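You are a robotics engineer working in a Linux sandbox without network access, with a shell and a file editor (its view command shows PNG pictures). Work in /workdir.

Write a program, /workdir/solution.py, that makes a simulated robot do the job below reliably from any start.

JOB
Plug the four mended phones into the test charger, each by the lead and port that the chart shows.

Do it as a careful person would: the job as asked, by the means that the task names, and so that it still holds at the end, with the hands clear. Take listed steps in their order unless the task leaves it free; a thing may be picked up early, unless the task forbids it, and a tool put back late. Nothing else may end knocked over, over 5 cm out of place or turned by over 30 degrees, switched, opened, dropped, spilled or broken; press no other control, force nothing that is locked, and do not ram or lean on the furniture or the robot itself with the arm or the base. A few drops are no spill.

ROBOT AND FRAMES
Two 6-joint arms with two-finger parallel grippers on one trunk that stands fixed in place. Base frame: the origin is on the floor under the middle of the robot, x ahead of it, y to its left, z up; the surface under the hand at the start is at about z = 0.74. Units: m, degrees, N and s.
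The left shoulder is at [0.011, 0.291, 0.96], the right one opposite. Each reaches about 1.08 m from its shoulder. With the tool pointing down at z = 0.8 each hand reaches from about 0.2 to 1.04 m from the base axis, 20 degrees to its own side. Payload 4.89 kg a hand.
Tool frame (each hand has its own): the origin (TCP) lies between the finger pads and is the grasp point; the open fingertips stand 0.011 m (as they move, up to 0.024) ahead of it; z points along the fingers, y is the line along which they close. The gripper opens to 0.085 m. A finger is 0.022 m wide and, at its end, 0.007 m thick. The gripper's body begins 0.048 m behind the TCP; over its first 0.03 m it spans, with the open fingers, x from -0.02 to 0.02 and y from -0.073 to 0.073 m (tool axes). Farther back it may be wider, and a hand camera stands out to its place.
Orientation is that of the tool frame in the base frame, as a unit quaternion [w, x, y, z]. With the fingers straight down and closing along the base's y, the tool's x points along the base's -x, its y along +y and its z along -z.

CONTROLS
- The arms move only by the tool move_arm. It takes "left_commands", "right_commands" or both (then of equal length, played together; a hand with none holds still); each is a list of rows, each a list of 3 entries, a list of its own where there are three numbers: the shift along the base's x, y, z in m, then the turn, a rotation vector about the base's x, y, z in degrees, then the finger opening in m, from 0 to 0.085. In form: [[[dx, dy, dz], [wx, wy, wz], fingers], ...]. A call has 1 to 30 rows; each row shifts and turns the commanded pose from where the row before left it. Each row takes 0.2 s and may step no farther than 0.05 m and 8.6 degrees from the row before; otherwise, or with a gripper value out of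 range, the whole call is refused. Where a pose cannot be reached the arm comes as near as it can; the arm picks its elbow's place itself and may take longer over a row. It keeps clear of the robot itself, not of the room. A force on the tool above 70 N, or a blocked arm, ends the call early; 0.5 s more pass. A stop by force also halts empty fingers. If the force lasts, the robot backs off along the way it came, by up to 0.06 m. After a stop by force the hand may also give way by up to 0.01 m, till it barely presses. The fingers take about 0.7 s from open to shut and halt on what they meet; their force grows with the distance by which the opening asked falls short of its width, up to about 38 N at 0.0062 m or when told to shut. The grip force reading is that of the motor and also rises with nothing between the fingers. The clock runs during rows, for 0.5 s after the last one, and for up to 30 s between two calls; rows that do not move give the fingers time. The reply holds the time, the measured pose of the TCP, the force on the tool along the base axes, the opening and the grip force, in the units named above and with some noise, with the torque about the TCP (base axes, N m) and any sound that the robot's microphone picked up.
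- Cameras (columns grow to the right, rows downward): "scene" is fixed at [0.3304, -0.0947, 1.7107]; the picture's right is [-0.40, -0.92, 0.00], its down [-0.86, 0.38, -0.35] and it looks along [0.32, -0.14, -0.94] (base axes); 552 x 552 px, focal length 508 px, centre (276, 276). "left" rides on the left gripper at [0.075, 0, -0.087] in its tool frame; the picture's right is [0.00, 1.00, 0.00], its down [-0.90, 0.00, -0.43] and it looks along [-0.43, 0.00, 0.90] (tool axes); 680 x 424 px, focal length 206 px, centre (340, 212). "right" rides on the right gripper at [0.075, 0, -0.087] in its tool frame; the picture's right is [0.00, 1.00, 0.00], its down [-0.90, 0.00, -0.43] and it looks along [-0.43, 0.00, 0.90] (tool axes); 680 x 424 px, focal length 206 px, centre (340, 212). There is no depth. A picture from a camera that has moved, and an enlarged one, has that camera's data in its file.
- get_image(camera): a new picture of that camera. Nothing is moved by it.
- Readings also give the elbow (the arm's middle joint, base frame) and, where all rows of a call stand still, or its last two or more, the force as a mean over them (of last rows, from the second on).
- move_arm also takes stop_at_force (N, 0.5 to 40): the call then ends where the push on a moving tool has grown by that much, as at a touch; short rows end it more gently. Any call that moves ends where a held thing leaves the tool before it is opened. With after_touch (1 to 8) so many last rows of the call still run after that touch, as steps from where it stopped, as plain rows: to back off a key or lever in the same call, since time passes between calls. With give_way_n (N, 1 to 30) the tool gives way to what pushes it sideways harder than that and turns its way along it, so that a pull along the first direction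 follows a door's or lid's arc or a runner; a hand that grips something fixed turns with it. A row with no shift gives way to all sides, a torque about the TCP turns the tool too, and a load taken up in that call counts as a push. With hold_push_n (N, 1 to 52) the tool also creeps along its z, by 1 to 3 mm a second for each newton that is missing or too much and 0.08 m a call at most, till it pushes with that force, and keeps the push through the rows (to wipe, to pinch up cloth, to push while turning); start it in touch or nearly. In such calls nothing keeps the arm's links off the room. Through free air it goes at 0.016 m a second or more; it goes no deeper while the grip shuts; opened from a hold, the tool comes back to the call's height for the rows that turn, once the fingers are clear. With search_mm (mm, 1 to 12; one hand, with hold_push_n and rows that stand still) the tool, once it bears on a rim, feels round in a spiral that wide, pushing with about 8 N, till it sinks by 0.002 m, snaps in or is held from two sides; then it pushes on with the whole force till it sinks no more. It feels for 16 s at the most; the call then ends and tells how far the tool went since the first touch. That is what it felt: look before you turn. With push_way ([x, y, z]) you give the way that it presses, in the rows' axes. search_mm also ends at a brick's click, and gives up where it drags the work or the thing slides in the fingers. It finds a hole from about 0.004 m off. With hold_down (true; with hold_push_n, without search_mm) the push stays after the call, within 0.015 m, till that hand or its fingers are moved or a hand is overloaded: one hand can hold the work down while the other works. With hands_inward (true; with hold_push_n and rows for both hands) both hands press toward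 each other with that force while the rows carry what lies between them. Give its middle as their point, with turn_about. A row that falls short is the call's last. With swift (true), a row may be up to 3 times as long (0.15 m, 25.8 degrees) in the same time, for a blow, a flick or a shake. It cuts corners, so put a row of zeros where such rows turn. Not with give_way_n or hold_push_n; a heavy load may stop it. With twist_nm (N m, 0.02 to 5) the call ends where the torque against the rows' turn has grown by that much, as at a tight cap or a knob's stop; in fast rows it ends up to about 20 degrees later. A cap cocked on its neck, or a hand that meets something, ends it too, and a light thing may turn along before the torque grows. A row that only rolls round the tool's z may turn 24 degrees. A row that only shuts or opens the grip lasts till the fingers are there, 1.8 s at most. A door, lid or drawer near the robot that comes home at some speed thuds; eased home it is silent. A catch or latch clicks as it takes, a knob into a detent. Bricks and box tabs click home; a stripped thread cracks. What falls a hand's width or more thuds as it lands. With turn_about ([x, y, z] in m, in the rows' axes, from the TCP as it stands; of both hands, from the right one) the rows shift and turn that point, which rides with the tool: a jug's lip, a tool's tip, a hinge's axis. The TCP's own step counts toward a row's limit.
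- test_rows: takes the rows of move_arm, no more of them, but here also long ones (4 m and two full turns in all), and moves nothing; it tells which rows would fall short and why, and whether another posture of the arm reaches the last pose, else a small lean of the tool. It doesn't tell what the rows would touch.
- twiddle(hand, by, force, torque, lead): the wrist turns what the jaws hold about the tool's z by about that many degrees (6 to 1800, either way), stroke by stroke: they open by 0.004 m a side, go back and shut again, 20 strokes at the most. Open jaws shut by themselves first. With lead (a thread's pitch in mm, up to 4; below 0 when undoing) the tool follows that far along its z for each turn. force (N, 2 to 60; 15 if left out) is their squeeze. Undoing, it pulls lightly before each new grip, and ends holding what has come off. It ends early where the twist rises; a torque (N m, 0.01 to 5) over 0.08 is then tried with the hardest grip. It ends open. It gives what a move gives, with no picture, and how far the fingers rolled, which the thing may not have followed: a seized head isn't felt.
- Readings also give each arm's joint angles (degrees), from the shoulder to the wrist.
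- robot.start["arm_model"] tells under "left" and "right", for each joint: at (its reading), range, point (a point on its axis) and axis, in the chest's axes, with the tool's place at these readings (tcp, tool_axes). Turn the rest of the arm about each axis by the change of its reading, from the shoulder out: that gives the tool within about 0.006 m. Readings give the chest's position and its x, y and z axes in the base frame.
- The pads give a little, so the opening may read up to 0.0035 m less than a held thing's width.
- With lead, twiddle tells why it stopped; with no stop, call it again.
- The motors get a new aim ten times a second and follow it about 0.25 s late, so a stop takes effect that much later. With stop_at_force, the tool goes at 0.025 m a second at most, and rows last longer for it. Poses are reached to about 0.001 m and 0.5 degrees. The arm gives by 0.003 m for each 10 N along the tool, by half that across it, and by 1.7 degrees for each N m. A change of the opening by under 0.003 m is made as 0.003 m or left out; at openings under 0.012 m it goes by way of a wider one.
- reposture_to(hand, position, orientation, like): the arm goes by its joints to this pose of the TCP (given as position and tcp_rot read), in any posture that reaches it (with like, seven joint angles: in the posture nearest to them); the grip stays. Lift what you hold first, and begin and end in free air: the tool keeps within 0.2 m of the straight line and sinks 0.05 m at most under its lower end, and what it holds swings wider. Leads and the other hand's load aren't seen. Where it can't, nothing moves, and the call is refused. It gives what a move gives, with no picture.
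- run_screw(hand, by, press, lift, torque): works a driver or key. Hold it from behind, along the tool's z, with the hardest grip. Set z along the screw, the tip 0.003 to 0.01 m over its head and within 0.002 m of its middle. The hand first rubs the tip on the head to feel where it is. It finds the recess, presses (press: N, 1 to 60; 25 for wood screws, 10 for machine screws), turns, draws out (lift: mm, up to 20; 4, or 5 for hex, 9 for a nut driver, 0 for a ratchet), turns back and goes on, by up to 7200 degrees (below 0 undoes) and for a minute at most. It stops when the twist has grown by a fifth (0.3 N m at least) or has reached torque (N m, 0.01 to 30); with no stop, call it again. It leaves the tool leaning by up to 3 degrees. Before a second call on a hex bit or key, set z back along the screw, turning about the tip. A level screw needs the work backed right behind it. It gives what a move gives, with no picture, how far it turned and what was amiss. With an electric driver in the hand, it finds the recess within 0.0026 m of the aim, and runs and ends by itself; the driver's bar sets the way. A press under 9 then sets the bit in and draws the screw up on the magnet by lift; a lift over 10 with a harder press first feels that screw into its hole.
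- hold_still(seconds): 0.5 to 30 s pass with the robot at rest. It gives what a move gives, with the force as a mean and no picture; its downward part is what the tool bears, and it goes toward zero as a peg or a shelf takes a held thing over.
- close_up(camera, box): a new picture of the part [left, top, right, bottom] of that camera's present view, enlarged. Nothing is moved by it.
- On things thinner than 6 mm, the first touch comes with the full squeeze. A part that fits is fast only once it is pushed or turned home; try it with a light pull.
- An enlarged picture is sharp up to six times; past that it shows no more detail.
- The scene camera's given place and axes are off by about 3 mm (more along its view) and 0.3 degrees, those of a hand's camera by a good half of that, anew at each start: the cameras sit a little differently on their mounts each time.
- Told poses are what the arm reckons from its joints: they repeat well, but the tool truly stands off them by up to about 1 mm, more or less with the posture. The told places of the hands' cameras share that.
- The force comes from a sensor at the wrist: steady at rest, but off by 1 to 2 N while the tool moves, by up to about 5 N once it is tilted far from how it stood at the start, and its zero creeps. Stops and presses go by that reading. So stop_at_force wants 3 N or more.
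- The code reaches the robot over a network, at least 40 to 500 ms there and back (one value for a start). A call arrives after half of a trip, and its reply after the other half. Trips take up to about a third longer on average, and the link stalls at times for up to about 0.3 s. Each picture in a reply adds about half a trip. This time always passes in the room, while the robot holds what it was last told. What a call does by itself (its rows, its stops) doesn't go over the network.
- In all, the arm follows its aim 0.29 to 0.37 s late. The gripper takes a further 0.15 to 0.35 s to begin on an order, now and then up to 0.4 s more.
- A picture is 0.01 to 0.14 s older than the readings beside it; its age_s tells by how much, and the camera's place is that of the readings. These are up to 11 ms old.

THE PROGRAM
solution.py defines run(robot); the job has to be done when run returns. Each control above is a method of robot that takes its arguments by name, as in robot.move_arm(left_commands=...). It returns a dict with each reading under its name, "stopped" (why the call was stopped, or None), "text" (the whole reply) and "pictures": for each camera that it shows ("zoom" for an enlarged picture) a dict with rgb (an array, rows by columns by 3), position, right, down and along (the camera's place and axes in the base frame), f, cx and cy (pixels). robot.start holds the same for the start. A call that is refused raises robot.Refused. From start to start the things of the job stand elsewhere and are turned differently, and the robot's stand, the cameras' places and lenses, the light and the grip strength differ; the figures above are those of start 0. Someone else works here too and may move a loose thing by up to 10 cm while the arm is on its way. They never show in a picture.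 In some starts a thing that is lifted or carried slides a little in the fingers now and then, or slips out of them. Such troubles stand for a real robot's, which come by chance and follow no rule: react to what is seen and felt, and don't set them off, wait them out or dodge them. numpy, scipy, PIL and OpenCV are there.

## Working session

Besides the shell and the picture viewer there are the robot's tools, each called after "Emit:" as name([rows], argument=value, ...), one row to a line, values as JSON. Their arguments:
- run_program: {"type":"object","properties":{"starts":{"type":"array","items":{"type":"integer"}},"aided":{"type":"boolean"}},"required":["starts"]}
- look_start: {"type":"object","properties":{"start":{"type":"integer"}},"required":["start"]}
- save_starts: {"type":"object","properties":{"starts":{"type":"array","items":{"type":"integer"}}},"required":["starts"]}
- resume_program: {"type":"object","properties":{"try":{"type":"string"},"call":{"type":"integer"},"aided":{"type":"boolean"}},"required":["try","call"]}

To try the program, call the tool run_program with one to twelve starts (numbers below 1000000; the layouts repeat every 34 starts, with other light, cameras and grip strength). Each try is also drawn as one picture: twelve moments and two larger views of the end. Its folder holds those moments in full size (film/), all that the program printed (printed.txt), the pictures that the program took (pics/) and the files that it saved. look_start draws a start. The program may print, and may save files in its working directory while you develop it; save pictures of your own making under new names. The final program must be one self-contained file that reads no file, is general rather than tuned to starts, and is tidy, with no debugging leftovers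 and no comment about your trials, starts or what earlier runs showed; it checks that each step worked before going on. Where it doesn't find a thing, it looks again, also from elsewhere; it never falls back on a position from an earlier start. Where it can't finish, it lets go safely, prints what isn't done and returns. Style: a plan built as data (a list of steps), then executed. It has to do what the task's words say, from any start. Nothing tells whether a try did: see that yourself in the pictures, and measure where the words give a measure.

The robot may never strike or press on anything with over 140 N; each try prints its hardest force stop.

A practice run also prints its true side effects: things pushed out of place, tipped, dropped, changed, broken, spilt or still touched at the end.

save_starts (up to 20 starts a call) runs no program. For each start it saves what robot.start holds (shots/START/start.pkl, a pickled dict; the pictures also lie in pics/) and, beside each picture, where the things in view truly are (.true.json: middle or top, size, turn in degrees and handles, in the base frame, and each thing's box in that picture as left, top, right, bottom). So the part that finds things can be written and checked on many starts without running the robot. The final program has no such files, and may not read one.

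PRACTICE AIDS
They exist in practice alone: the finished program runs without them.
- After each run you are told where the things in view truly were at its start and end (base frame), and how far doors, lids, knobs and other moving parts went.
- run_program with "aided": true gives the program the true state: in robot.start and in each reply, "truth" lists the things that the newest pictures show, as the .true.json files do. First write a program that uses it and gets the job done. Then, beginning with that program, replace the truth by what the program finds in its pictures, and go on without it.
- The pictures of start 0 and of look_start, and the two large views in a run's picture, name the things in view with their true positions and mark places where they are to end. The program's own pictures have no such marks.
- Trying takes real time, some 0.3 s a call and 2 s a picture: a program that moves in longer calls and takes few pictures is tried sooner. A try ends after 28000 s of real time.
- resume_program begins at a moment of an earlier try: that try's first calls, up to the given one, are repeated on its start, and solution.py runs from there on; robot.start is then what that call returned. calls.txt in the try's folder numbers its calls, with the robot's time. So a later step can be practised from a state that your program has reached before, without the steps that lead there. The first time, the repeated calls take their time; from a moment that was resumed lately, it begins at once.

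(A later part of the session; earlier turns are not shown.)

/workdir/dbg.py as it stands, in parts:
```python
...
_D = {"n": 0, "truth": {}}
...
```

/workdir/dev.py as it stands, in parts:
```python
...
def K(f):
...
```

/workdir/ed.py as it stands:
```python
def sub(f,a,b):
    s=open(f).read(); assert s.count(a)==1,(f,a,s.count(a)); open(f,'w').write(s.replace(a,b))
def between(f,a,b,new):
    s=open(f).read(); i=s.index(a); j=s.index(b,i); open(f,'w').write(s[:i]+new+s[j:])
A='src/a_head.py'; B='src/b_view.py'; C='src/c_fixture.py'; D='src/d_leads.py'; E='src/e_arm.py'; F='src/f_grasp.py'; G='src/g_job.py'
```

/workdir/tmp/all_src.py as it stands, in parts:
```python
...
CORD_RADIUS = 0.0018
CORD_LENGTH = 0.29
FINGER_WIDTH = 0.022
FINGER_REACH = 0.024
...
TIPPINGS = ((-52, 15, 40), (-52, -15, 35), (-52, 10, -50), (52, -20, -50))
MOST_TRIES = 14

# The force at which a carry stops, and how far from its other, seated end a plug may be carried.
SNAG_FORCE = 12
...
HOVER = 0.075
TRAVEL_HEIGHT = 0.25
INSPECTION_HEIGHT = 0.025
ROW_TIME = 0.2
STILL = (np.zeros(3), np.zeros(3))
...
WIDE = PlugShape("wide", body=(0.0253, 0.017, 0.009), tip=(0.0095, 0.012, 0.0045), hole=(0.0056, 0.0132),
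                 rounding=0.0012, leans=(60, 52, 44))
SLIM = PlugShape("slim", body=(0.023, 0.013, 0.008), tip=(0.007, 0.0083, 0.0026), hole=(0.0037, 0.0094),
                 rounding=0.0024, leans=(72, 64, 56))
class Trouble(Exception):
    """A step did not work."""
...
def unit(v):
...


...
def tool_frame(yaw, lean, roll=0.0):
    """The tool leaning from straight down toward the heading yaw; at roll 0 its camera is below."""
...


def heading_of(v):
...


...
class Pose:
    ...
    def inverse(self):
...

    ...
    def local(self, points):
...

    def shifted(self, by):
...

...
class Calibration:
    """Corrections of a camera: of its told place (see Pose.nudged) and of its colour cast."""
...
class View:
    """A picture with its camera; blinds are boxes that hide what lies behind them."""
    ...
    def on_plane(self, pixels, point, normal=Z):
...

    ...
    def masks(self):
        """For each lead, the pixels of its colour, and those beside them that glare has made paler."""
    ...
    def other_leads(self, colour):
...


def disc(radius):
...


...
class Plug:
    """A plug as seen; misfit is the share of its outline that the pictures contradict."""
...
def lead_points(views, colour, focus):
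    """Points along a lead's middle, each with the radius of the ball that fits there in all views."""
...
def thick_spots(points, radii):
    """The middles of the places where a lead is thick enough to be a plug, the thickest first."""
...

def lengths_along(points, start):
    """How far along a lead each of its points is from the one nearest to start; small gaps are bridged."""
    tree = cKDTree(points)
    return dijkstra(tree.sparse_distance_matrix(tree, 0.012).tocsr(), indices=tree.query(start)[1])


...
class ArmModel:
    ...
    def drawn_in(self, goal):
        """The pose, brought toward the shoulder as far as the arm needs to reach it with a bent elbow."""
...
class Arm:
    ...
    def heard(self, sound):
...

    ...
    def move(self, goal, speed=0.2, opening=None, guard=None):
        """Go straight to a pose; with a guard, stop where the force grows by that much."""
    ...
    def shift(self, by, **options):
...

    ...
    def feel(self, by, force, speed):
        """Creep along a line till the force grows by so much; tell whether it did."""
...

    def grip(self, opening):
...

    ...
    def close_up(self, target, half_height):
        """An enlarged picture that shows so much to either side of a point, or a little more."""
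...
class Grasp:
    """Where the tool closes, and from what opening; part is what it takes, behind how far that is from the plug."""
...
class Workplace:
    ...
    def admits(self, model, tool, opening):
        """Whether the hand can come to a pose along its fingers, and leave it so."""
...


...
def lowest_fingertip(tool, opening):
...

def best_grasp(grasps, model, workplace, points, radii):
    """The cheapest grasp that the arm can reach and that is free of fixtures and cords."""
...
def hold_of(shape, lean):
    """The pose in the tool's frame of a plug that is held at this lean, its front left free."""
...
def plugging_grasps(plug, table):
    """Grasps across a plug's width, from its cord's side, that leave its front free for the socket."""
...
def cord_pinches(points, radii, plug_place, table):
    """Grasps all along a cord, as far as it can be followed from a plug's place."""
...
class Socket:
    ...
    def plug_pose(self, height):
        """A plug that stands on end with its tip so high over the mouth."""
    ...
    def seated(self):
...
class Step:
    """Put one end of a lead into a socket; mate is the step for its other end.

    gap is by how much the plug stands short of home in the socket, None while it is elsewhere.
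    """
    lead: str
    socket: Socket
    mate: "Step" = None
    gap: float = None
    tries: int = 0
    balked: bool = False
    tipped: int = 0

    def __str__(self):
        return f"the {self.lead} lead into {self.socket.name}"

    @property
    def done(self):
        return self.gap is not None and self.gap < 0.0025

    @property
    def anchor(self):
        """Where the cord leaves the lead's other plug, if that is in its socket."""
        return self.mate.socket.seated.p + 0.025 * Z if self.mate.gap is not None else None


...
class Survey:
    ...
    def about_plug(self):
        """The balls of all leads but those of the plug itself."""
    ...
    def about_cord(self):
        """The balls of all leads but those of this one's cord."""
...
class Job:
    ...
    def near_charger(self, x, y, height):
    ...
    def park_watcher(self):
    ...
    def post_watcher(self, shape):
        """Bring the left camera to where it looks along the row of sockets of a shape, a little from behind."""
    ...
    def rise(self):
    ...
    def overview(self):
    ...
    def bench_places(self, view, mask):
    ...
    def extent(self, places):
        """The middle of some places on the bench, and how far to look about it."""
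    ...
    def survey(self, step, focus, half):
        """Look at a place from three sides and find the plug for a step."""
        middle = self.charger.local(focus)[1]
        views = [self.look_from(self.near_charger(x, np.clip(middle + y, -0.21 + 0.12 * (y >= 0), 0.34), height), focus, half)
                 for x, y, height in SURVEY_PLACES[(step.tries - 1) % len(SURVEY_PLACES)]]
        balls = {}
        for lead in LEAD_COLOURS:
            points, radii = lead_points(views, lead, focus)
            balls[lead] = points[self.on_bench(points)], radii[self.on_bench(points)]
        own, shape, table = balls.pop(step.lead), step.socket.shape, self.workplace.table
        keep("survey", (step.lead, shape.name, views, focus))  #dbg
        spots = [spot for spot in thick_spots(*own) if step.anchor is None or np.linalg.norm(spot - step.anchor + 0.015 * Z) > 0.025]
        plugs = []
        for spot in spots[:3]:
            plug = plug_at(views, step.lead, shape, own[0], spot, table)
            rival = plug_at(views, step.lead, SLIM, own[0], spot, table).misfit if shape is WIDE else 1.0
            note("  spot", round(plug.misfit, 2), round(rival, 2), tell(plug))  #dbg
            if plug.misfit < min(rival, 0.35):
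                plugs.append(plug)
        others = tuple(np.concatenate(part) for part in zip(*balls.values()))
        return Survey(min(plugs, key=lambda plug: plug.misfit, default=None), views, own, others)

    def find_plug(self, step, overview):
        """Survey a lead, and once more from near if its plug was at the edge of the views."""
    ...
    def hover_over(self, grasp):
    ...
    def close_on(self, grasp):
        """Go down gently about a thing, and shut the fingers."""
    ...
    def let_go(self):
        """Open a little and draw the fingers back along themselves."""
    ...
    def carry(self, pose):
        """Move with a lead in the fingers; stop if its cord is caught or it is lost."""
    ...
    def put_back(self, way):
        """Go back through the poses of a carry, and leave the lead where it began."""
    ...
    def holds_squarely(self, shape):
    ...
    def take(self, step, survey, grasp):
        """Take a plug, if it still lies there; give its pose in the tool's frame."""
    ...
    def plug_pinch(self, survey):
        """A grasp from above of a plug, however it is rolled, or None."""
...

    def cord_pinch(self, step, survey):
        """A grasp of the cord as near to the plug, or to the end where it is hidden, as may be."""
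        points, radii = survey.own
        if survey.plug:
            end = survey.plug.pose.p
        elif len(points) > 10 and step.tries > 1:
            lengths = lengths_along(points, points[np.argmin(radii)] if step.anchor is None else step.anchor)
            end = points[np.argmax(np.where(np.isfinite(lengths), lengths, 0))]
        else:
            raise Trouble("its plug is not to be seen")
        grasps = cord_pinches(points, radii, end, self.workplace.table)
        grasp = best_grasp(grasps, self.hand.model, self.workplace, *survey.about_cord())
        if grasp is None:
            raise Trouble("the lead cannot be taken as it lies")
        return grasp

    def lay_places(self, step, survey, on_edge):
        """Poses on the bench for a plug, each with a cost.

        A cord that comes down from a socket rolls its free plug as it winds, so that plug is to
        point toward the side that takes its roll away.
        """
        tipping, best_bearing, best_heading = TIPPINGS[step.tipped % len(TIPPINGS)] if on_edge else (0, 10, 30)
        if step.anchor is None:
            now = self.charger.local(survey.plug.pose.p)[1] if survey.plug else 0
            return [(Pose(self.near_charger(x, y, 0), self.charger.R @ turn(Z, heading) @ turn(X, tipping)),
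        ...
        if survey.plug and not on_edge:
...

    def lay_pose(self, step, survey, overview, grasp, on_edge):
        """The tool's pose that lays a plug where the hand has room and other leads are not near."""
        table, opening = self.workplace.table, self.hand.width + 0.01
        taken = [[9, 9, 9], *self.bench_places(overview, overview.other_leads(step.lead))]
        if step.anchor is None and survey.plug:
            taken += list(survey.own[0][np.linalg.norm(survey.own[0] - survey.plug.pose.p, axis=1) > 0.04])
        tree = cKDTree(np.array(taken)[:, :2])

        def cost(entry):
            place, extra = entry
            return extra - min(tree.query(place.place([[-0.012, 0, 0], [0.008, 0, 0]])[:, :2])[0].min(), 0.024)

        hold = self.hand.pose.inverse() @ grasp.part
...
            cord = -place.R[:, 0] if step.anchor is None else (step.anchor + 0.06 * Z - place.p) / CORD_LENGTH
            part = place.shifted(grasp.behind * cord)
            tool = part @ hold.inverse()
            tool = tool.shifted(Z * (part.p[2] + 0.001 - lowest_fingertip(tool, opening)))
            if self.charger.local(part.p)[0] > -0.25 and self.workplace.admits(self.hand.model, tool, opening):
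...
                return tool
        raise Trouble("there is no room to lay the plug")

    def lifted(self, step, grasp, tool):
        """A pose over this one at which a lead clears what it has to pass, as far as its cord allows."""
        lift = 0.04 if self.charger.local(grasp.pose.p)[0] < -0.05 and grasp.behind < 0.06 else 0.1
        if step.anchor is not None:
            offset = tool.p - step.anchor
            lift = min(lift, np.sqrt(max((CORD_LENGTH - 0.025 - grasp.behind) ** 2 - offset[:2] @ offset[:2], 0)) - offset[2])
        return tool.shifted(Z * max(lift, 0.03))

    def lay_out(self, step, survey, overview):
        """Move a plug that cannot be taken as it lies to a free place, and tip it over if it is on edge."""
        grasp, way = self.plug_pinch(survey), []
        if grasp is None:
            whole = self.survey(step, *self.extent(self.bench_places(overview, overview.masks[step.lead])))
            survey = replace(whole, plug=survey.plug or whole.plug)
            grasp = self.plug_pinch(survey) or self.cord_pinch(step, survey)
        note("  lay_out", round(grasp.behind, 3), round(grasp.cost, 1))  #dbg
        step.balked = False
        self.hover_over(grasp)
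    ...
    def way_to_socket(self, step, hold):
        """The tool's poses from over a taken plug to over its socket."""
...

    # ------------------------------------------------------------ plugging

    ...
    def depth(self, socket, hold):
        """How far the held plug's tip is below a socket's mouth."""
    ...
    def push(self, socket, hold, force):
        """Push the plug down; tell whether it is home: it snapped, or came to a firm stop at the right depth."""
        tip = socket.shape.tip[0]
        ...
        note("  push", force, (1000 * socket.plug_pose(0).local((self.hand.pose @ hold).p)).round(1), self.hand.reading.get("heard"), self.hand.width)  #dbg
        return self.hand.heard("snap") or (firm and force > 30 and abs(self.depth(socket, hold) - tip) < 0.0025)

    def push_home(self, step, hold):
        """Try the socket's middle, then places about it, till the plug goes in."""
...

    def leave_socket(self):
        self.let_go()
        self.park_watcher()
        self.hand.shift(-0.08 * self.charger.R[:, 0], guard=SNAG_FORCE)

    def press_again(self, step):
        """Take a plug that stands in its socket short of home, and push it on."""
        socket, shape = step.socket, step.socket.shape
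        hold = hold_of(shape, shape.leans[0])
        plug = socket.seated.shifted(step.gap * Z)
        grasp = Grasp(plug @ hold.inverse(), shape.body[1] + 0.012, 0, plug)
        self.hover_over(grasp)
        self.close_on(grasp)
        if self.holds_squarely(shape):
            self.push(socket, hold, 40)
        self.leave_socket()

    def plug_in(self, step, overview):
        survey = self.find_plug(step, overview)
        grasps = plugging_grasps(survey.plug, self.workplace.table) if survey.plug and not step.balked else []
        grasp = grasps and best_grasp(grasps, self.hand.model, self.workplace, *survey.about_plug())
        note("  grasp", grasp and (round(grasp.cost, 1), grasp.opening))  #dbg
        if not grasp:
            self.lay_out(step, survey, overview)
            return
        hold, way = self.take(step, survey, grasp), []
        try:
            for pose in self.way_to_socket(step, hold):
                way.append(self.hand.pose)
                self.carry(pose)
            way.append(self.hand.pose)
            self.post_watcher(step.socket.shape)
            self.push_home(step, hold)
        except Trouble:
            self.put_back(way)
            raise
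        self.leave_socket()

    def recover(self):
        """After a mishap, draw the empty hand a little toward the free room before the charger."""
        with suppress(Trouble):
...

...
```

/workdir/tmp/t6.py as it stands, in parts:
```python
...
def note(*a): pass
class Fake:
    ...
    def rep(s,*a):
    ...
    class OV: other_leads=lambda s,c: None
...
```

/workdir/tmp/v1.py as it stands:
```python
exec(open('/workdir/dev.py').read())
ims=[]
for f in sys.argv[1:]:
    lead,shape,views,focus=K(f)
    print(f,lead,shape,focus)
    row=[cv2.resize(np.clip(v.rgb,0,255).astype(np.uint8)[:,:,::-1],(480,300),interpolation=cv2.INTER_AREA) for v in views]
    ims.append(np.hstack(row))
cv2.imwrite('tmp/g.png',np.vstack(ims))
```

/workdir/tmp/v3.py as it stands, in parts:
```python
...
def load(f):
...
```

View /workdir/tmp/g.png

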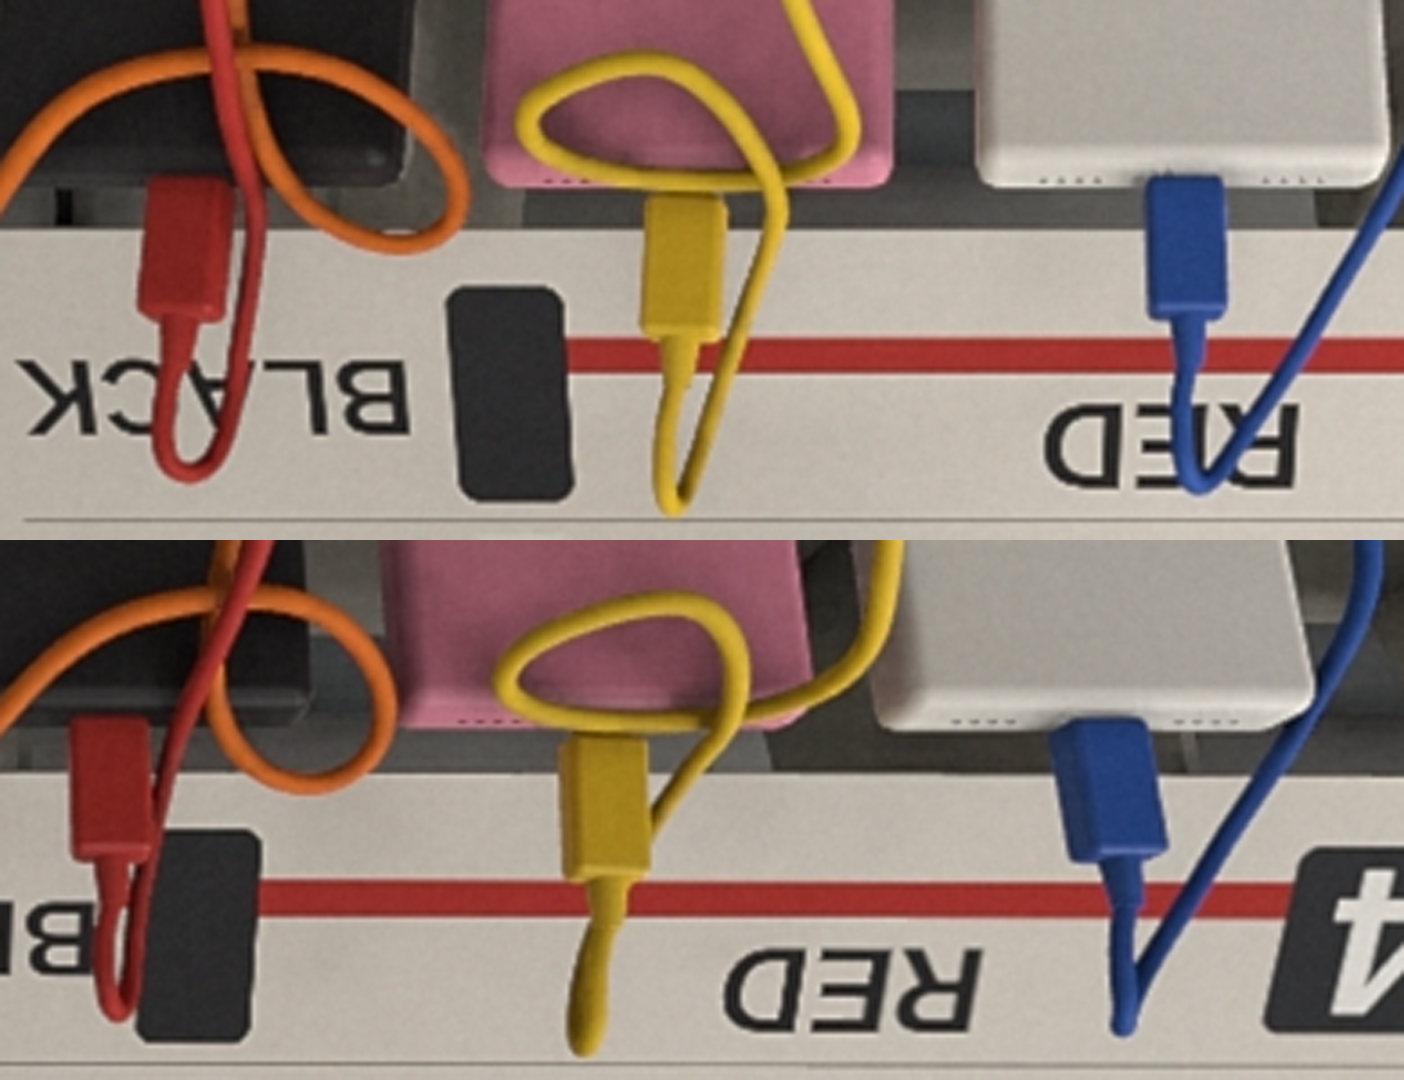

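```bash
cd /workdir && python3 - <<'EOF'
import re,glob,numpy as np
d={'wide':[],'slim':[]}
for f in glob.glob('runs/0[13][05]_start*/log.txt'):
    for b in open(f).read().split('STEP')[1:]:
        k='slim' if 'phone' in b.split('\n')[0] else 'wide'
        for F,z,h in re.findall(r"push (\d+) \[\s*(\S+).*?\] (\S+)",b):
            if h!='None': d[k].append(float(z))
for k in d: print(k,len(d[k]),np.sort(d[k])[:8],np.median(d[k]),np.sort(d[k])[-8:])
n=0
for f in sorted(glob.glob('runs/030_start*/log.txt')):
    t=open(f).read()
    print(f, 'pushes',len(re.findall('push ',t)),'nosnap',len(re.findall(r'push .*None',t)),'pop',t.count('pop'),'thud',t.count('thud'),'layouts',t.count('lay_pose'), 'early',t.count('early'))
EOF
cat > tmp/t16.py <<'EOF'
exec(open('/workdir/dev.py').read())
for f in ['runs/030_start41/k001_survey.pkl','runs/030_start20/k001_survey.pkl','runs/030_start19/k001_survey.pkl','runs/030_start18/k001_survey.pkl']:
    lead,shape,views,focus=K(f)
    p,r=lead_points(views,lead,focus)
    sp=thick_spots(p,r)
    L=lengths_along(p,sp[0]); print(lead,len(p),np.max(L[np.isfinite(L)]),[L[np.argmin(np.linalg.norm(p-s,axis=1))] for s in sp])
EOF
python3 tmp/t16.py; grep -v "kept\|sight\|spot 0.[3-9]\|spot 1\|^review\|covered\|tilt\|hover" runs/030_start13/log.txt | cut -c1-130 | grep -B6 "TROUBLE" | head -70
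```

```text
wide 99 [9.1 9.1 9.2 9.3 9.3 9.4 9.4 9.4] 9.8 [10.3 10.3 10.4 10.4 10.4 10.5 11.6 11.9]
slim 92 [5.1 5.2 6.3 6.3 6.5 6.6 6.6 6.6] 7.2 [ 7.7  7.9  8.9  9.5  9.6 10.7 10.9 12.5]
runs/030_start13/log.txt pushes 8 nosnap 0 pop 0 thud 0 layouts 1 early 5
runs/030_start14/log.txt pushes 11 nosnap 3 pop 0 thud 0 layouts 5 early 0
runs/030_start15/log.txt pushes 11 nosnap 3 pop 0 thud 0 layouts 1 early 0
runs/030_start16/log.txt pushes 8 nosnap 0 pop 0 thud 0 layouts 4 early 0
runs/030_start17/log.txt pushes 10 nosnap 2 pop 0 thud 0 layouts 2 early 0
runs/030_start18/log.txt pushes 12 nosnap 4 pop 0 thud 0 layouts 2 early 0
runs/030_start19/log.txt pushes 8 nosnap 0 pop 0 thud 0 layouts 2 early 0
runs/030_start20/log.txt pushes 9 nosnap 1 pop 0 thud 0 layouts 0 early 0
runs/030_start21/log.txt pushes 8 nosnap 0 pop 0 thud 0 layouts 4 early 0
runs/030_start22/log.txt pushes 8 nosnap 0 pop 0 thud 0 layouts 3 early 0
runs/030_start41/log.txt pushes 6 nosnap 0 pop 1 thud 2 layouts 18 early 3
runs/030_start42/log.txt pushes 10 nosnap 1 pop 1 thud 2 layouts 8 early 2
orange 243 0.07422961711684634 [np.float64(0.0), np.float64(inf)]
yellow 260 0.08787999211890413 [np.float64(0.0), np.float64(inf), np.float64(0.012787747785423534)]
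yellow 272 0.08482165698962628 [np.float64(0.0), np.float64(inf)]
yellow 305 0.07228476814975766 [np.float64(0.0), np.float64(inf), np.float64(0.013266679202124512)]
  spot 0.16 1.0 slim p[ 0.7335 -0.2421  0.7445] head -48 pitch 2 roll 0
  grasp None
  spot 0.18 1.0 slim p[ 0.7338 -0.2418  0.7445] head -48 pitch 2 roll 0
  spot 0.22 1.0 slim p[ 0.7322 -0.2401  0.7444] head -49 pitch 2 roll 0
  lay_out 0.034 4.7
  early [0.0006 0.0003 0.004 ]
  TROUBLE the fingers came down on something
--
  spot 0.2 1.0 slim p[ 0.7328 -0.2409  0.7443] head 132 pitch 0 roll -3
  spot 0.15 1.0 slim p[ 0.734  -0.2423  0.7447] head -48 pitch 1 roll 3
  grasp None
  spot 0.18 1.0 slim p[ 0.734  -0.2422  0.7446] head -48 pitch 2 roll 3
  lay_out 0.034 4.7
  early [0.0006 0.0003 0.0037]
  TROUBLE the fingers came down on something
--
  spot 0.13 1.0 slim p[ 0.7333 -0.242   0.7454] head -49 pitch 4 roll 3
  grasp None
  spot 0.17 1.0 slim p[ 0.7339 -0.2423  0.7448] head -49 pitch 4 roll 0
  spot 0.24 1.0 slim p[ 0.7311 -0.2391  0.7453] head 129 pitch 6 roll -0
  lay_out 0.034 4.4
  early [ 0.0006 -0.0001  0.0044]
  TROUBLE the fingers came down on something
--
  spot 0.16 1.0 slim p[ 0.7339 -0.242   0.7441] head -48 pitch 2 roll 0
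  grasp None
  spot 0.18 1.0 slim p[ 0.7339 -0.2421  0.7443] head -48 pitch 2 roll 0
  spot 0.24 1.0 slim p[ 0.7321 -0.2401  0.744 ] head -50 pitch 2 roll 0
  lay_out 0.034 3.7
  early [0.0007 0.0001 0.0036]
  TROUBLE the fingers came down on something
--
  spot 0.14 1.0 slim p[ 0.7337 -0.2425  0.7447] head -49 pitch 2 roll 2
  grasp None
  spot 0.17 1.0 slim p[ 0.7339 -0.2423  0.745 ] head -48 pitch 2 roll 5
  spot 0.23 1.0 slim p[ 0.7323 -0.2404  0.7448] head -49 pitch 1 roll 5
  lay_out 0.034 3.7
  early [0.0008 0.0004 0.0036]
  TROUBLE the fingers came down on something
--
STEP the red lead into the black phone 0 (977.5, 72, 480)
  spot 0.11 1.0 slim p[ 0.6608 -0.1077  0.7565] head 100 pitch -48 roll -53
  spot 0.11 1.0 slim p[ 0.6608 -0.1075  0.7565] head 100 pitch -47 roll -53
  grasp []
  lay_out 0.0 4.2
  closed 0.0 [ 1.2 -0.1  1.4]
  TROUBLE the fingers did not get the lead
```

```bash
cd /workdir && grep -n "STEP\|kept.*survey\|TROUBLE" runs/030_start13/log.txt | cut -c1-90 | sed -n 1,36p; cat > tmp/t16.py <<'EOF'
exec(open('/workdir/dev.py').read())
import json
from PIL import Image
from skimage_free import *
EOF
cat > tmp/t16.py <<'EOF'
exec(open('/workdir/dev.py').read())
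from PIL import Image
def V(f):
    j=json.load(open(f[:-4]+'.json')); j['rgb']=np.array(Image.open(f).convert('RGB')); return View(j,Calibration())
v=V('runs/030_start41/pics/258_zoom.png')
for c in ('yellow','blue'):
    m=v.masks[c]|(cv2.dilate(v.masks[c].astype(np.uint8),disc(4))>0)&v.other_leads(c)
    p=v.on_plane(np.argwhere(v.masks[c])[:,::-1],0.742*Z)
    t=cKDTree(p); G=t.sparse_distance_matrix(t,0.007).tocsr()
    L=dijkstra(G,indices=int(np.argmax(p[:,0]))); print(c,np.max(L[np.isfinite(L)]))
EOF
python3 tmp/t16.py
```

```text
27:STEP the yellow lead into port 1 0 (68.0, 5, 49)
28:  kept 1 survey
32:  kept 2 survey
47:STEP the yellow lead into the pink phone 0 (180.8, 17, 91)
48:  kept 7 survey
52:  kept 8 survey
55:  kept 10 survey
61:  TROUBLE the fingers came down on something
68:STEP the yellow lead into the pink phone 1 (242.9, 25, 126)
69:  kept 11 survey
72:  kept 12 survey
75:  kept 14 survey
80:  TROUBLE the fingers came down on something
87:STEP the yellow lead into the pink phone 2 (300.0, 30, 161)
88:  kept 15 survey
91:  kept 16 survey
94:  kept 18 survey
100:  TROUBLE the fingers came down on something
107:STEP the yellow lead into the pink phone 3 (356.0, 37, 196)
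108:  kept 19 survey
111:  kept 20 survey
114:  kept 22 survey
120:  TROUBLE the fingers came down on something
127:STEP the yellow lead into the pink phone 4 (416.1, 43, 231)
128:  kept 23 survey
131:  kept 24 survey
134:  kept 26 survey
140:  TROUBLE the fingers came down on something
147:STEP the blue lead into port 2 0 (474.4, 49, 266)
148:  kept 27 survey
164:STEP the blue lead into the white phone 0 (578.5, 54, 307)
165:  kept 32 survey
179:STEP the orange lead into port 3 0 (666.9, 57, 347)
180:  kept 37 survey
183:  kept 38 survey
198:STEP the orange lead into the green phone 0 (779.1, 64, 393)
yellow 0.39466910350751644
blue 0.012388432849377077
```

```bash
cd /workdir && python3 tmp/v1.py runs/030_start13/k008_survey.pkl runs/030_start13/k010_survey.pkl runs/030_start13/k026_survey.pkl
```

```text
runs/030_start13/k008_survey.pkl yellow slim [ 0.7338 -0.2419  0.7443]
runs/030_start13/k010_survey.pkl yellow slim [ 0.7336 -0.1653  0.7408]
runs/030_start13/k026_survey.pkl yellow slim [ 0.7338 -0.1654  0.7408]
```

View /workdir/tmp/g.png

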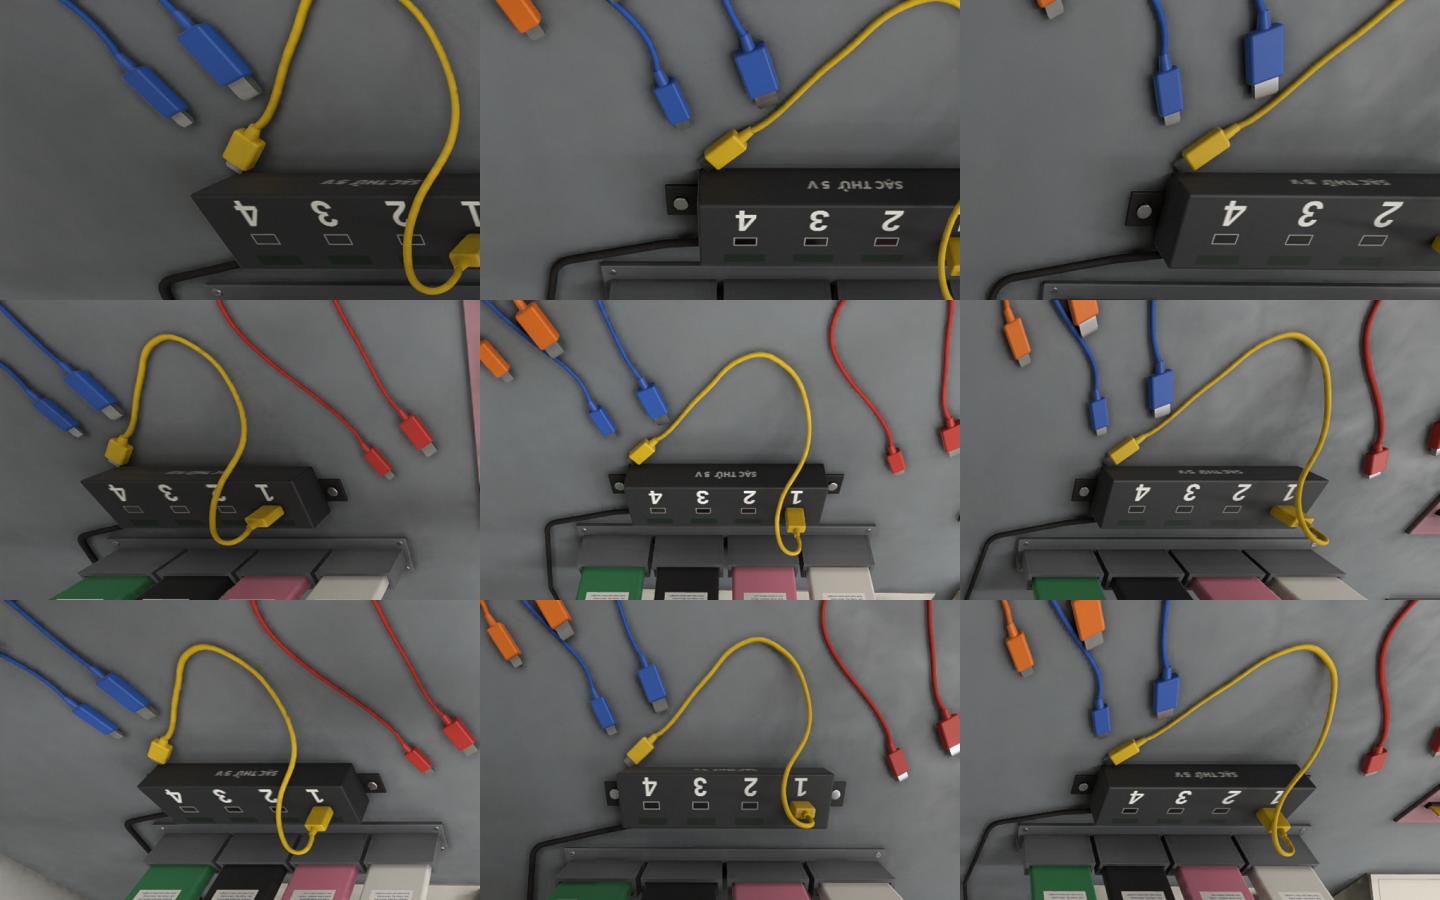

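```bash
cd /workdir && python3 - <<'EOF'
from ed import *
sub(A,'''TRAVEL_HEIGHT = 0.25
''','''TRAVEL_HEIGHT = 0.25
HANGING_HEIGHT = 0.4
''')
sub(A,"CORD_LENGTH = 0.29\n","")
sub(D,'''def lengths_along(''','''def with_tips(points, radii):
    """A lead's balls, and more for the bare metal tips of its plugs."""
    tips = []
    for spot in thick_spots(points, radii):
        cord = points[np.abs(np.linalg.norm(points - spot, axis=1) - 0.022) < 0.008]
        if len(cord):
            tips += [spot + ahead * unit(spot - cord.mean(axis=0)) for ahead in (0.014, 0.016, 0.018, 0.019)]
    return np.vstack([points, *tips]), np.r_[radii, np.full(len(tips), 0.005)]


def lengths_along(''')
sub(G,"zip(*balls.values()))","zip(*(with_tips(*lead) for lead in balls.values())))")
between(G,"    def cord_pinch(","    def lay_places(",'''    def cord_pinch(self, step, survey):
        """A grasp of the cord as near to the plug, or to the end where it is hidden, as may be."""
        points, radii = survey.own
        if survey.plug:
            end = survey.plug.pose.p
        elif len(points) > 10 and step.tries > 1:
            lengths = lengths_along(points, points[np.argmin(radii)])
            end = points[np.argmax(np.where(np.isfinite(lengths), lengths, 0))]
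        else:
            raise Trouble("its plug is not to be seen")
        grasps = cord_pinches(points, radii, end, self.workplace.table)
        grasp = best_grasp(grasps, self.hand.model, self.workplace, *survey.about_cord())
        if grasp is None:
            raise Trouble("the lead cannot be taken as it lies")
        return grasp

    def room_beside(self, step, overview):
        """A function that tells how near the other leads come to some places on the bench."""
        tree = cKDTree(np.vstack([[9, 9, 9], self.bench_places(overview, overview.other_leads(step.lead))])[:, :2])
        return lambda places: tree.query(places[:, :2])[0].min()

''')
between(G,"    def lay_pose(","    # ------------------------------------------------------------ plugging",'''    def lay_pose(self, step, survey, overview, grasp, on_edge):
        """The tool's pose that lays a plug where the hand has room and other leads are not near; and the plug's."""
        room, opening = self.room_beside(step, overview), self.hand.width + 0.01

        def cost(entry):
            place, extra = entry
            return extra - min(room(place.place([[-0.012, 0, 0], [0.008, 0, 0]])), 0.024)

        hold = self.hand.pose.inverse() @ grasp.part
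        for place, _ in sorted(self.lay_places(step, survey, on_edge), key=cost):
            part = place.shifted(-min(grasp.behind, 0.06) * place.R[:, 0])
            tool = part @ hold.inverse()
            tool = tool.shifted(Z * (part.p[2] + 0.001 - lowest_fingertip(tool, opening)))
            if self.workplace.admits(self.hand.model, tool, opening):
                note("  lay_pose", self.charger.local(part.p).round(3), round(heading_of(part.R[:, 0])), round(Plug(SLIM, part, 0).roll))  #dbg
                return tool, place
        raise Trouble("there is no room to lay the plug")

    def hanging(self, place, orientation):
        """The tool's pose, over the front of the bench, at which a lead hangs free beside a place."""
        return Pose(self.near_charger(-0.22, self.charger.local(place)[1], HANGING_HEIGHT), orientation)

    def way_to_bench(self, step, tool, place):
        """The tool's poses from over a pinched lead to over its new place; a loose lead hangs free between."""
        start = self.hand.pose
        if step.anchor is not None:
            return [start.shifted(0.04 * Z), tool.shifted(0.04 * Z), tool.shifted(0.012 * Z)]
        return [start.shifted(0.12 * Z), self.hanging(start.p, start.R), self.hanging(place.place([-0.2, 0, 0]), tool.R),
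                tool.shifted(0.04 * Z), tool.shifted(0.012 * Z)]

    def lay_out(self, step, survey, overview, grasp):
        """Move a plug that cannot be taken as it lies to a free place, and tip it over if it is on edge."""
        note("  lay_out", round(grasp.behind, 3), round(grasp.cost, 1))  #dbg
        step.balked, way = False, []
        self.hover_over(grasp)
        self.close_on(grasp)
        try:
            if self.hand.width < 0.001:
                raise Trouble("the fingers did not get the lead")
            on_edge = not grasp.behind and self.hand.width < step.socket.shape.body[2] + 0.002
            tool, place = self.lay_pose(step, survey, overview, grasp, on_edge)
            step.tipped += on_edge
            for pose in self.way_to_bench(step, tool, place):
                way.append(self.hand.pose)
                self.carry(self.hand.model.drawn_in(pose))
            self.hand.feel(-0.012 * Z, 4, 0.015)
        except Trouble:
            self.put_back(way) if way else self.let_go()
            raise
        self.let_go()

    def way_to_port(self, step, overview, over):
        """The tool's poses from a taken wide plug to over its port.

        The lead hangs free, which takes it off the others and unwinds it, and then comes down with
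        its slim plug on a free part of the bench.
        """
        start, room, port = self.hand.pose, self.room_beside(step, overview), step.socket.pose
        best = LANES[step.mate.hung % len(LANES)]
        lane = max(np.linspace(-0.12, 0.12, 13), key=lambda y: min(
            room(port.place([[-0.21, y, 0], [-0.17, y, 0]])), 0.035) - 0.1 * abs(y - best))
        step.mate.hung += 1
        note("  lane", round(lane, 2))  #dbg
        landing = port.place([0, lane, 0])
        return [self.hand.model.drawn_in(start.shifted(0.1 * Z)), self.hanging(start.p, start.R), self.hanging(landing, start.R),
                self.hanging(landing, over.R), over.shifted(port.R @ [-0.08, lane / 3, 0.01]), over]

    def way_to_phone(self, step, over):
        """The tool's poses from a taken slim plug to over its phone, within the length of its cord."""
        start, table = self.hand.pose, self.workplace.table

        def at(x, y, height, orientation):
            return Pose(np.r_[step.socket.pose.place([x, y, 0])[:2], table + height], orientation)

        ahead, between, _ = step.socket.pose.local(step.anchor) * [1, 0.5, 1]
        ahead = min(ahead, 0) - 0.065
        return [start.shifted(0.06 * Z), at(ahead, between, 0.18, start.R), at(ahead, between, 0.2, over.R),
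                at(-0.07, 0, over.p[2] - table, over.R), over]

''')
sub(G,'''        return self.hand.heard("snap") or (firm and force > 30 and abs(self.depth(socket, hold) - tip) < 0.0025)
''','''        short = tip - self.depth(socket, hold)
        return short < 0.0013 and (self.hand.heard("snap") or (firm and force > 30 and short > -0.0025))
''')
sub(G,"tell whether it is home: it snapped, or came to a firm stop at the right depth.","tell whether it is home: deep enough, after a snap or at a firm stop.")
between(G,"    def leave_socket(","    def recover(",'''    def leave_socket(self):
        """Let go, draw back, and point the fingers down so that a cord that lies on them slides off."""
        self.let_go()
        self.park_watcher()
        self.hand.shift(-0.08 * self.charger.R[:, 0], guard=SNAG_FORCE)
        snap(self, "left")  #dbg
        self.hand.move(Pose(self.near_charger(-0.2, self.charger.local(self.hand.pose.p)[1], 0.18), tool_frame(0, 0)), speed=0.1)

    def take_seated(self, step):
        """Take a plug that stands in its socket; give its pose in the tool's frame."""
        shape = step.socket.shape
        hold = hold_of(shape, shape.leans[0])
        plug = step.socket.seated.shifted(step.gap * Z)
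        grasp = Grasp(plug @ hold.inverse(), shape.body[1] + 0.012, 0, plug)
        self.hover_over(grasp)
        self.close_on(grasp)
        if not self.holds_squarely(shape):
            self.leave_socket()
            raise Trouble("the fingers did not get the seated plug")
        return hold

    def press_again(self, step):
        """Push on a plug that stands in its socket short of home."""
        self.push(step.socket, self.take_seated(step), 40)
        self.leave_socket()

    def insert(self, step, overview, hold):
        """Carry a taken plug to its socket, push it home and leave it there."""
        over, way = step.socket.plug_pose(INSPECTION_HEIGHT) @ hold.inverse(), []
        try:
            for pose in self.way_to_port(step, overview, over) if step.socket.shape is WIDE else self.way_to_phone(step, over):
                way.append(self.hand.pose)
                self.carry(pose)
                if step.socket.shape is WIDE and len(way) in (2, 4, 6): snap(self, f"way{len(way)}")  #dbg
            way.append(self.hand.pose)
            self.post_watcher(step.socket.shape)
            self.push_home(step, hold)
        except Trouble:
            self.put_back(way)
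            raise
        self.leave_socket()

    def hang_again(self, step, overview):
        """Draw a wide plug and put it back, so that its slim plug comes to lie anew."""
        note("  hang_again")  #dbg
        hold = self.take_seated(step)
        self.hand.shift(0.015 * Z, speed=0.02)
        self.hand.shift(self.charger.R @ [-0.04, 0, 0.02], speed=0.05)
        step.mate.balked = False
        self.insert(step, overview, hold)

    def plug_in(self, step, overview):
        """Plug a loose plug in if it can be taken for that as it lies; else make it lie better."""
        survey = self.find_plug(step, overview)
        grasps = plugging_grasps(survey.plug, self.workplace.table) if survey.plug and not step.balked else []
        grasp = best_grasp(grasps, self.hand.model, self.workplace, *survey.about_plug())
        note("  grasp", grasp and (round(grasp.cost, 1), grasp.opening))  #dbg
        if grasp:
            self.insert(step, overview, self.take(step, survey, grasp))
            return
        grasp = self.plug_pinch(survey)
        if grasp is None:
            whole = self.survey(step, *self.extent(self.bench_places(overview, overview.masks[step.lead])))
            survey = replace(whole, plug=survey.plug or whole.plug)
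            grasp = self.plug_pinch(survey)
        if step.anchor is not None and (grasp is None or step.tries % 4 == 0):
            self.hang_again(step.mate, overview)
        else:
            self.lay_out(step, survey, overview, grasp or self.cord_pinch(step, survey))

''')
sub(G,"    tipped: int = 0\n","    tipped: int = 0\n    hung: int = 0\n")
sub(A,"MOST_TRIES = 14\n","# How far beside its port a lead's slim plug is to come down, for one try after another.\nLANES = (0.0, -0.08, 0.08)\nMOST_TRIES = 14\n")
open('dbg.py','a').write('''
def snap(job, name):
    _D["n"] += 1
    p = job.hand.pose.p
    v = job.watcher.close_up(np.r_[p[:2], (p[2] + 0.74) / 2], max((p[2] - 0.74) / 2 + 0.06, 0.13))
    cv2.imwrite(f"w{_D['n']:03d}_{name}.jpg", np.clip(v.rgb, 0, 255).astype(np.uint8)[:, :, ::-1])
''')
EOF
cat tmp/t6.py | head -80
```

```text
exec(open('/workdir/dev.py').read())
os.chdir('/workdir/tmp')
def note(*a): pass
class Fake:
    class Refused(Exception): pass
    def __init__(s,n):
        s.start=pickle.load(open(f'/workdir/shots/{n}/start.pkl','rb')); s.r=dict(s.start); s.m={h:ArmModel(s.start,h) for h in ('left','right')}; s.rows=0; s.w=None; s.low=9; s.bad=0
    def move_arm(s,**k):
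        h='left' if 'left_commands' in k else 'right'; r=s.r=dict(s.r,stopped=None)
        w,*v=r[h+'_tcp_rot']; P=Pose(np.array(r[h+'_position']),Rotation.from_quat([*v,w]).as_matrix()); q=None
        for i,(d,t,o) in enumerate(k[h+'_commands']):
            assert np.linalg.norm(d)<=.05 and np.linalg.norm(t)<=8.6
            P=Pose(P.p+d,Rotation.from_rotvec(np.radians(t)).as_matrix()@P.R); s.rows+=1
            if i%2 and i<len(k[h+'_commands'])-1: continue
            q=s.m[h].solve(P)
            if q is None or abs(q[5])>175: s.bad+=1
            elif h=='right' and s.w: s.low=min(s.low,s.w.clearance(s.m[h],P,o))
        x,y,z,w=Rotation.from_matrix(P.R).as_quat(); r[h+'_tcp_rot']=[w,x,y,z]; r[h+'_position']=P.p; r[h+'_width']=o if o else 0.008
        if q is not None: r[h+'_joint angles']=np.insert(q,2,0)
        return r
    def rep(s,*a):
        if s.bad or s.low<0.0005 or '-v' in sys.argv: print('  ',*a,'unreachable rows' if s.bad else 'ok',s.bad,'clear',round(s.low,3))
        s.low=9; s.bad=0
Arm.close_up=lambda *a: None
none=(np.zeros((0,3)),np.zeros(0))
for n,c in ((0,[.726,-.165,.776]),(0,[.826,-.265,.776]),(0,[.826,-.165,.776]),(0,[.726,-.265,.776])):
    print(c)
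    f=Fake(n); j=Job(f); j.park_watcher(); j.charger=ch=Pose(np.array(c),np.eye(3)); H=j.hand
    ph=ch.place([[.077,y,.11] for y in (.123,.041,-.041,-.123)]); f.w=j.workplace=Workplace(ch,ph)
    H.move(Pose(np.array(SEARCH_PLACES[0]),tool_frame(0,0)))
    H.aim_camera(j.near_charger(-0.22,.05,.32), tool_frame(0, 62))
    for sh in (SLIM,WIDE): j.post_watcher(sh); print('  post',ch.local((j.watcher.pose@j.watcher.camera).p),j.watcher.joints)
    j.park_watcher(); f.rep('setup')
    for places in REVIEW_PLACES:
        for p in places: j.look_from(j.near_charger(*p), j.near_charger(0.04, 0, 0.105),.1); f.rep('review',p)
    j.overview(); f.rep('overview')
    for fx,fy in ((-.15,0),(0,-.25),(-.05,.23),(-.24,-.1)):
        for S in SURVEY_PLACES:
            j.overview()
            for x,y,h in S: j.look_from(j.near_charger(x, np.clip(fy + y, -0.21 + 0.12 * (y >= 0), 0.34), h), j.near_charger(fx,fy,0), .1); f.rep('survey',fx,fy,x,y)
    j.bench_places=lambda *a: np.zeros((0,3))
    class OV: other_leads=lambda s,c: None
    for k,kp in ((0,1),(3,2),(2,3)):
        wide=Step('red',Socket('p',WIDE,Pose(port_places(ch)[k],ch.R))); slim=Step('red',Socket('q',SLIM,Pose(ph[kp],ch.R))); wide.mate,slim.mate=slim,wide
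        for st,head,pos,roll in ((wide,20,(-.1,.05),0),(wide,77,(-.13,.2),0),(wide,-10,(0,-.25),0),(slim,-135,(-.15,.02),0),(slim,100,(-.1,.1),90),(slim,-160,(-.2,-.05),90),(slim,-160,(-.2,-.05),-20)):
            wide.gap=0 if st is slim else None
            pl=Plug(st.socket.shape,Pose(j.near_charger(*pos,.0045 if not roll else .0065),turn(Z,head)@turn(X,roll)),0); sv=Survey(pl,[],none,none)
            j.overview()
            g=best_grasp(plugging_grasps(pl,.74),H.model,j.workplace,*none)
            if g:
                j.hover_over(g); H.move(g.pose)
                for p in j.way_to_socket(st,hold_of(st.socket.shape,st.socket.shape.leans[0])): H.move(p)
                j.leave_socket(); j.rise(); f.rep('carry',k,head,pos,roll); j.overview()
            elif abs(roll)<30: print('   no grasp',k,head,pos,roll)
            try: j.lay_out(st,sv,OV()); j.rise()
            except Trouble as t: print('   trouble',t,k,head,pos)
            f.rep('lay',k,head,pos,roll)
        for st in (wide,slim):
            st.gap=0.004; j.overview(); j.press_again(st); j.rise(); f.rep('press',k,st.socket.name)
```

```bash
cd /workdir && python3 - <<'EOF'
s=open('tmp/t6.py').read()
s=s.replace("Arm.close_up=lambda *a: None","Arm.close_up=lambda *a: None\ndef snap(*a): pass\nJob.push_home=lambda s,st,hold: s.hand.move(st.socket.seated@hold.inverse())\nJob.holds_squarely=lambda *a: True")
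s=s.replace('''                for p in j.way_to_socket(st,hold_of(st.socket.shape,st.socket.shape.leans[0])): H.move(p)
                j.leave_socket(); j.rise()''','''                H.grip(0); j.insert(st,OV(),hold_of(st.socket.shape,st.socket.shape.leans[0])); j.rise()''')
s=s.replace("j.lay_out(st,sv,OV()); j.rise()","j.lay_out(st,sv,OV(),j.plug_pinch(sv)); j.rise()")
s=s.replace("(wide,-10,(0,-.25),0),","(wide,-10,(0,-.25),0),(wide,-23,(0.05,.2),0),(wide,150,(-.1,-.1),90),")
s+="\n        wide.gap=0; j.overview(); j.hang_again(wide,OV()); j.rise(); f.rep('hang',k)\n"
open('tmp/t6.py','w').write(s)
EOF
timeout 570 python3 tmp/t6.py 2>&1 | grep -v post | tail -60
```

```text
[0.726, -0.165, 0.776]
   lay 0 77 (-0.13, 0.2) 0 ok 0 clear -0.0
   carry 0 -10 (0, -0.25) 0 unreachable rows 2 clear 0.003
Traceback (most recent call last):
  File "/workdir/tmp/t6.py", line 57, in <module>
    try: j.lay_out(st,sv,OV(),j.plug_pinch(sv)); j.rise()
         ~~~~~~~~~^^^^^^^^^^^^^^^^^^^^^^^^^^^^^
  File "/workdir/tmp/all_src.py", line 1385, in lay_out
    note("  lay_out", round(grasp.behind, 3), round(grasp.cost, 1))  #dbg
                            ^^^^^^^^^^^^
AttributeError: 'NoneType' object has no attribute 'behind'
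```

```bash
cd /workdir && sed -i 's/try: j.lay_out(st,sv,OV(),j.plug_pinch(sv)); j.rise()/try: j.plug_pinch(sv) and j.lay_out(st,sv,OV(),j.plug_pinch(sv)); j.rise()/' tmp/t6.py && timeout 570 python3 tmp/t6.py 2>&1 | grep -v post | tail -60
```

```text
[0.726, -0.165, 0.776]
   lay 0 77 (-0.13, 0.2) 0 ok 0 clear -0.0
   carry 0 -10 (0, -0.25) 0 unreachable rows 2 clear 0.003
   press 0 p ok 0 clear -0.018
   press 0 q ok 0 clear -0.006
   lay 3 77 (-0.13, 0.2) 0 ok 0 clear -0.0
   press 3 p ok 0 clear -0.018
   press 3 q ok 0 clear -0.006
   lay 2 77 (-0.13, 0.2) 0 ok 0 clear -0.0
   carry 2 -10 (0, -0.25) 0 unreachable rows 1 clear 0.003
   press 2 p ok 0 clear -0.018
   press 2 q ok 0 clear -0.006
[0.826, -0.265, 0.776]
   lay 0 77 (-0.13, 0.2) 0 ok 0 clear -0.0
   carry 0 -10 (0, -0.25) 0 unreachable rows 2 clear 0.003
   press 0 p ok 0 clear -0.018
   press 0 q ok 0 clear -0.006
   lay 3 77 (-0.13, 0.2) 0 ok 0 clear -0.0
   press 3 p ok 0 clear -0.018
   press 3 q ok 0 clear -0.006
   lay 2 77 (-0.13, 0.2) 0 ok 0 clear -0.0
   press 2 p ok 0 clear -0.018
   press 2 q ok 0 clear -0.006
[0.826, -0.165, 0.776]
   press 0 p ok 0 clear -0.018
   press 0 q ok 0 clear -0.006
   press 3 p ok 0 clear -0.018
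   press 3 q ok 0 clear -0.006
   press 2 p ok 0 clear -0.018
   press 2 q ok 0 clear -0.006
[0.726, -0.265, 0.776]
   lay 0 77 (-0.13, 0.2) 0 ok 0 clear -0.0
   carry 0 -10 (0, -0.25) 0 unreachable rows 1 clear 0.003
   press 0 p ok 0 clear -0.018
   press 0 q ok 0 clear -0.006
   lay 3 77 (-0.13, 0.2) 0 ok 0 clear -0.0
   press 3 p ok 0 clear -0.018
   press 3 q ok 0 clear -0.006
   lay 2 77 (-0.13, 0.2) 0 ok 0 clear -0.0
   carry 2 -10 (0, -0.25) 0 unreachable rows 1 clear 0.003
   press 2 p ok 0 clear -0.018
   press 2 q ok 0 clear -0.006
```

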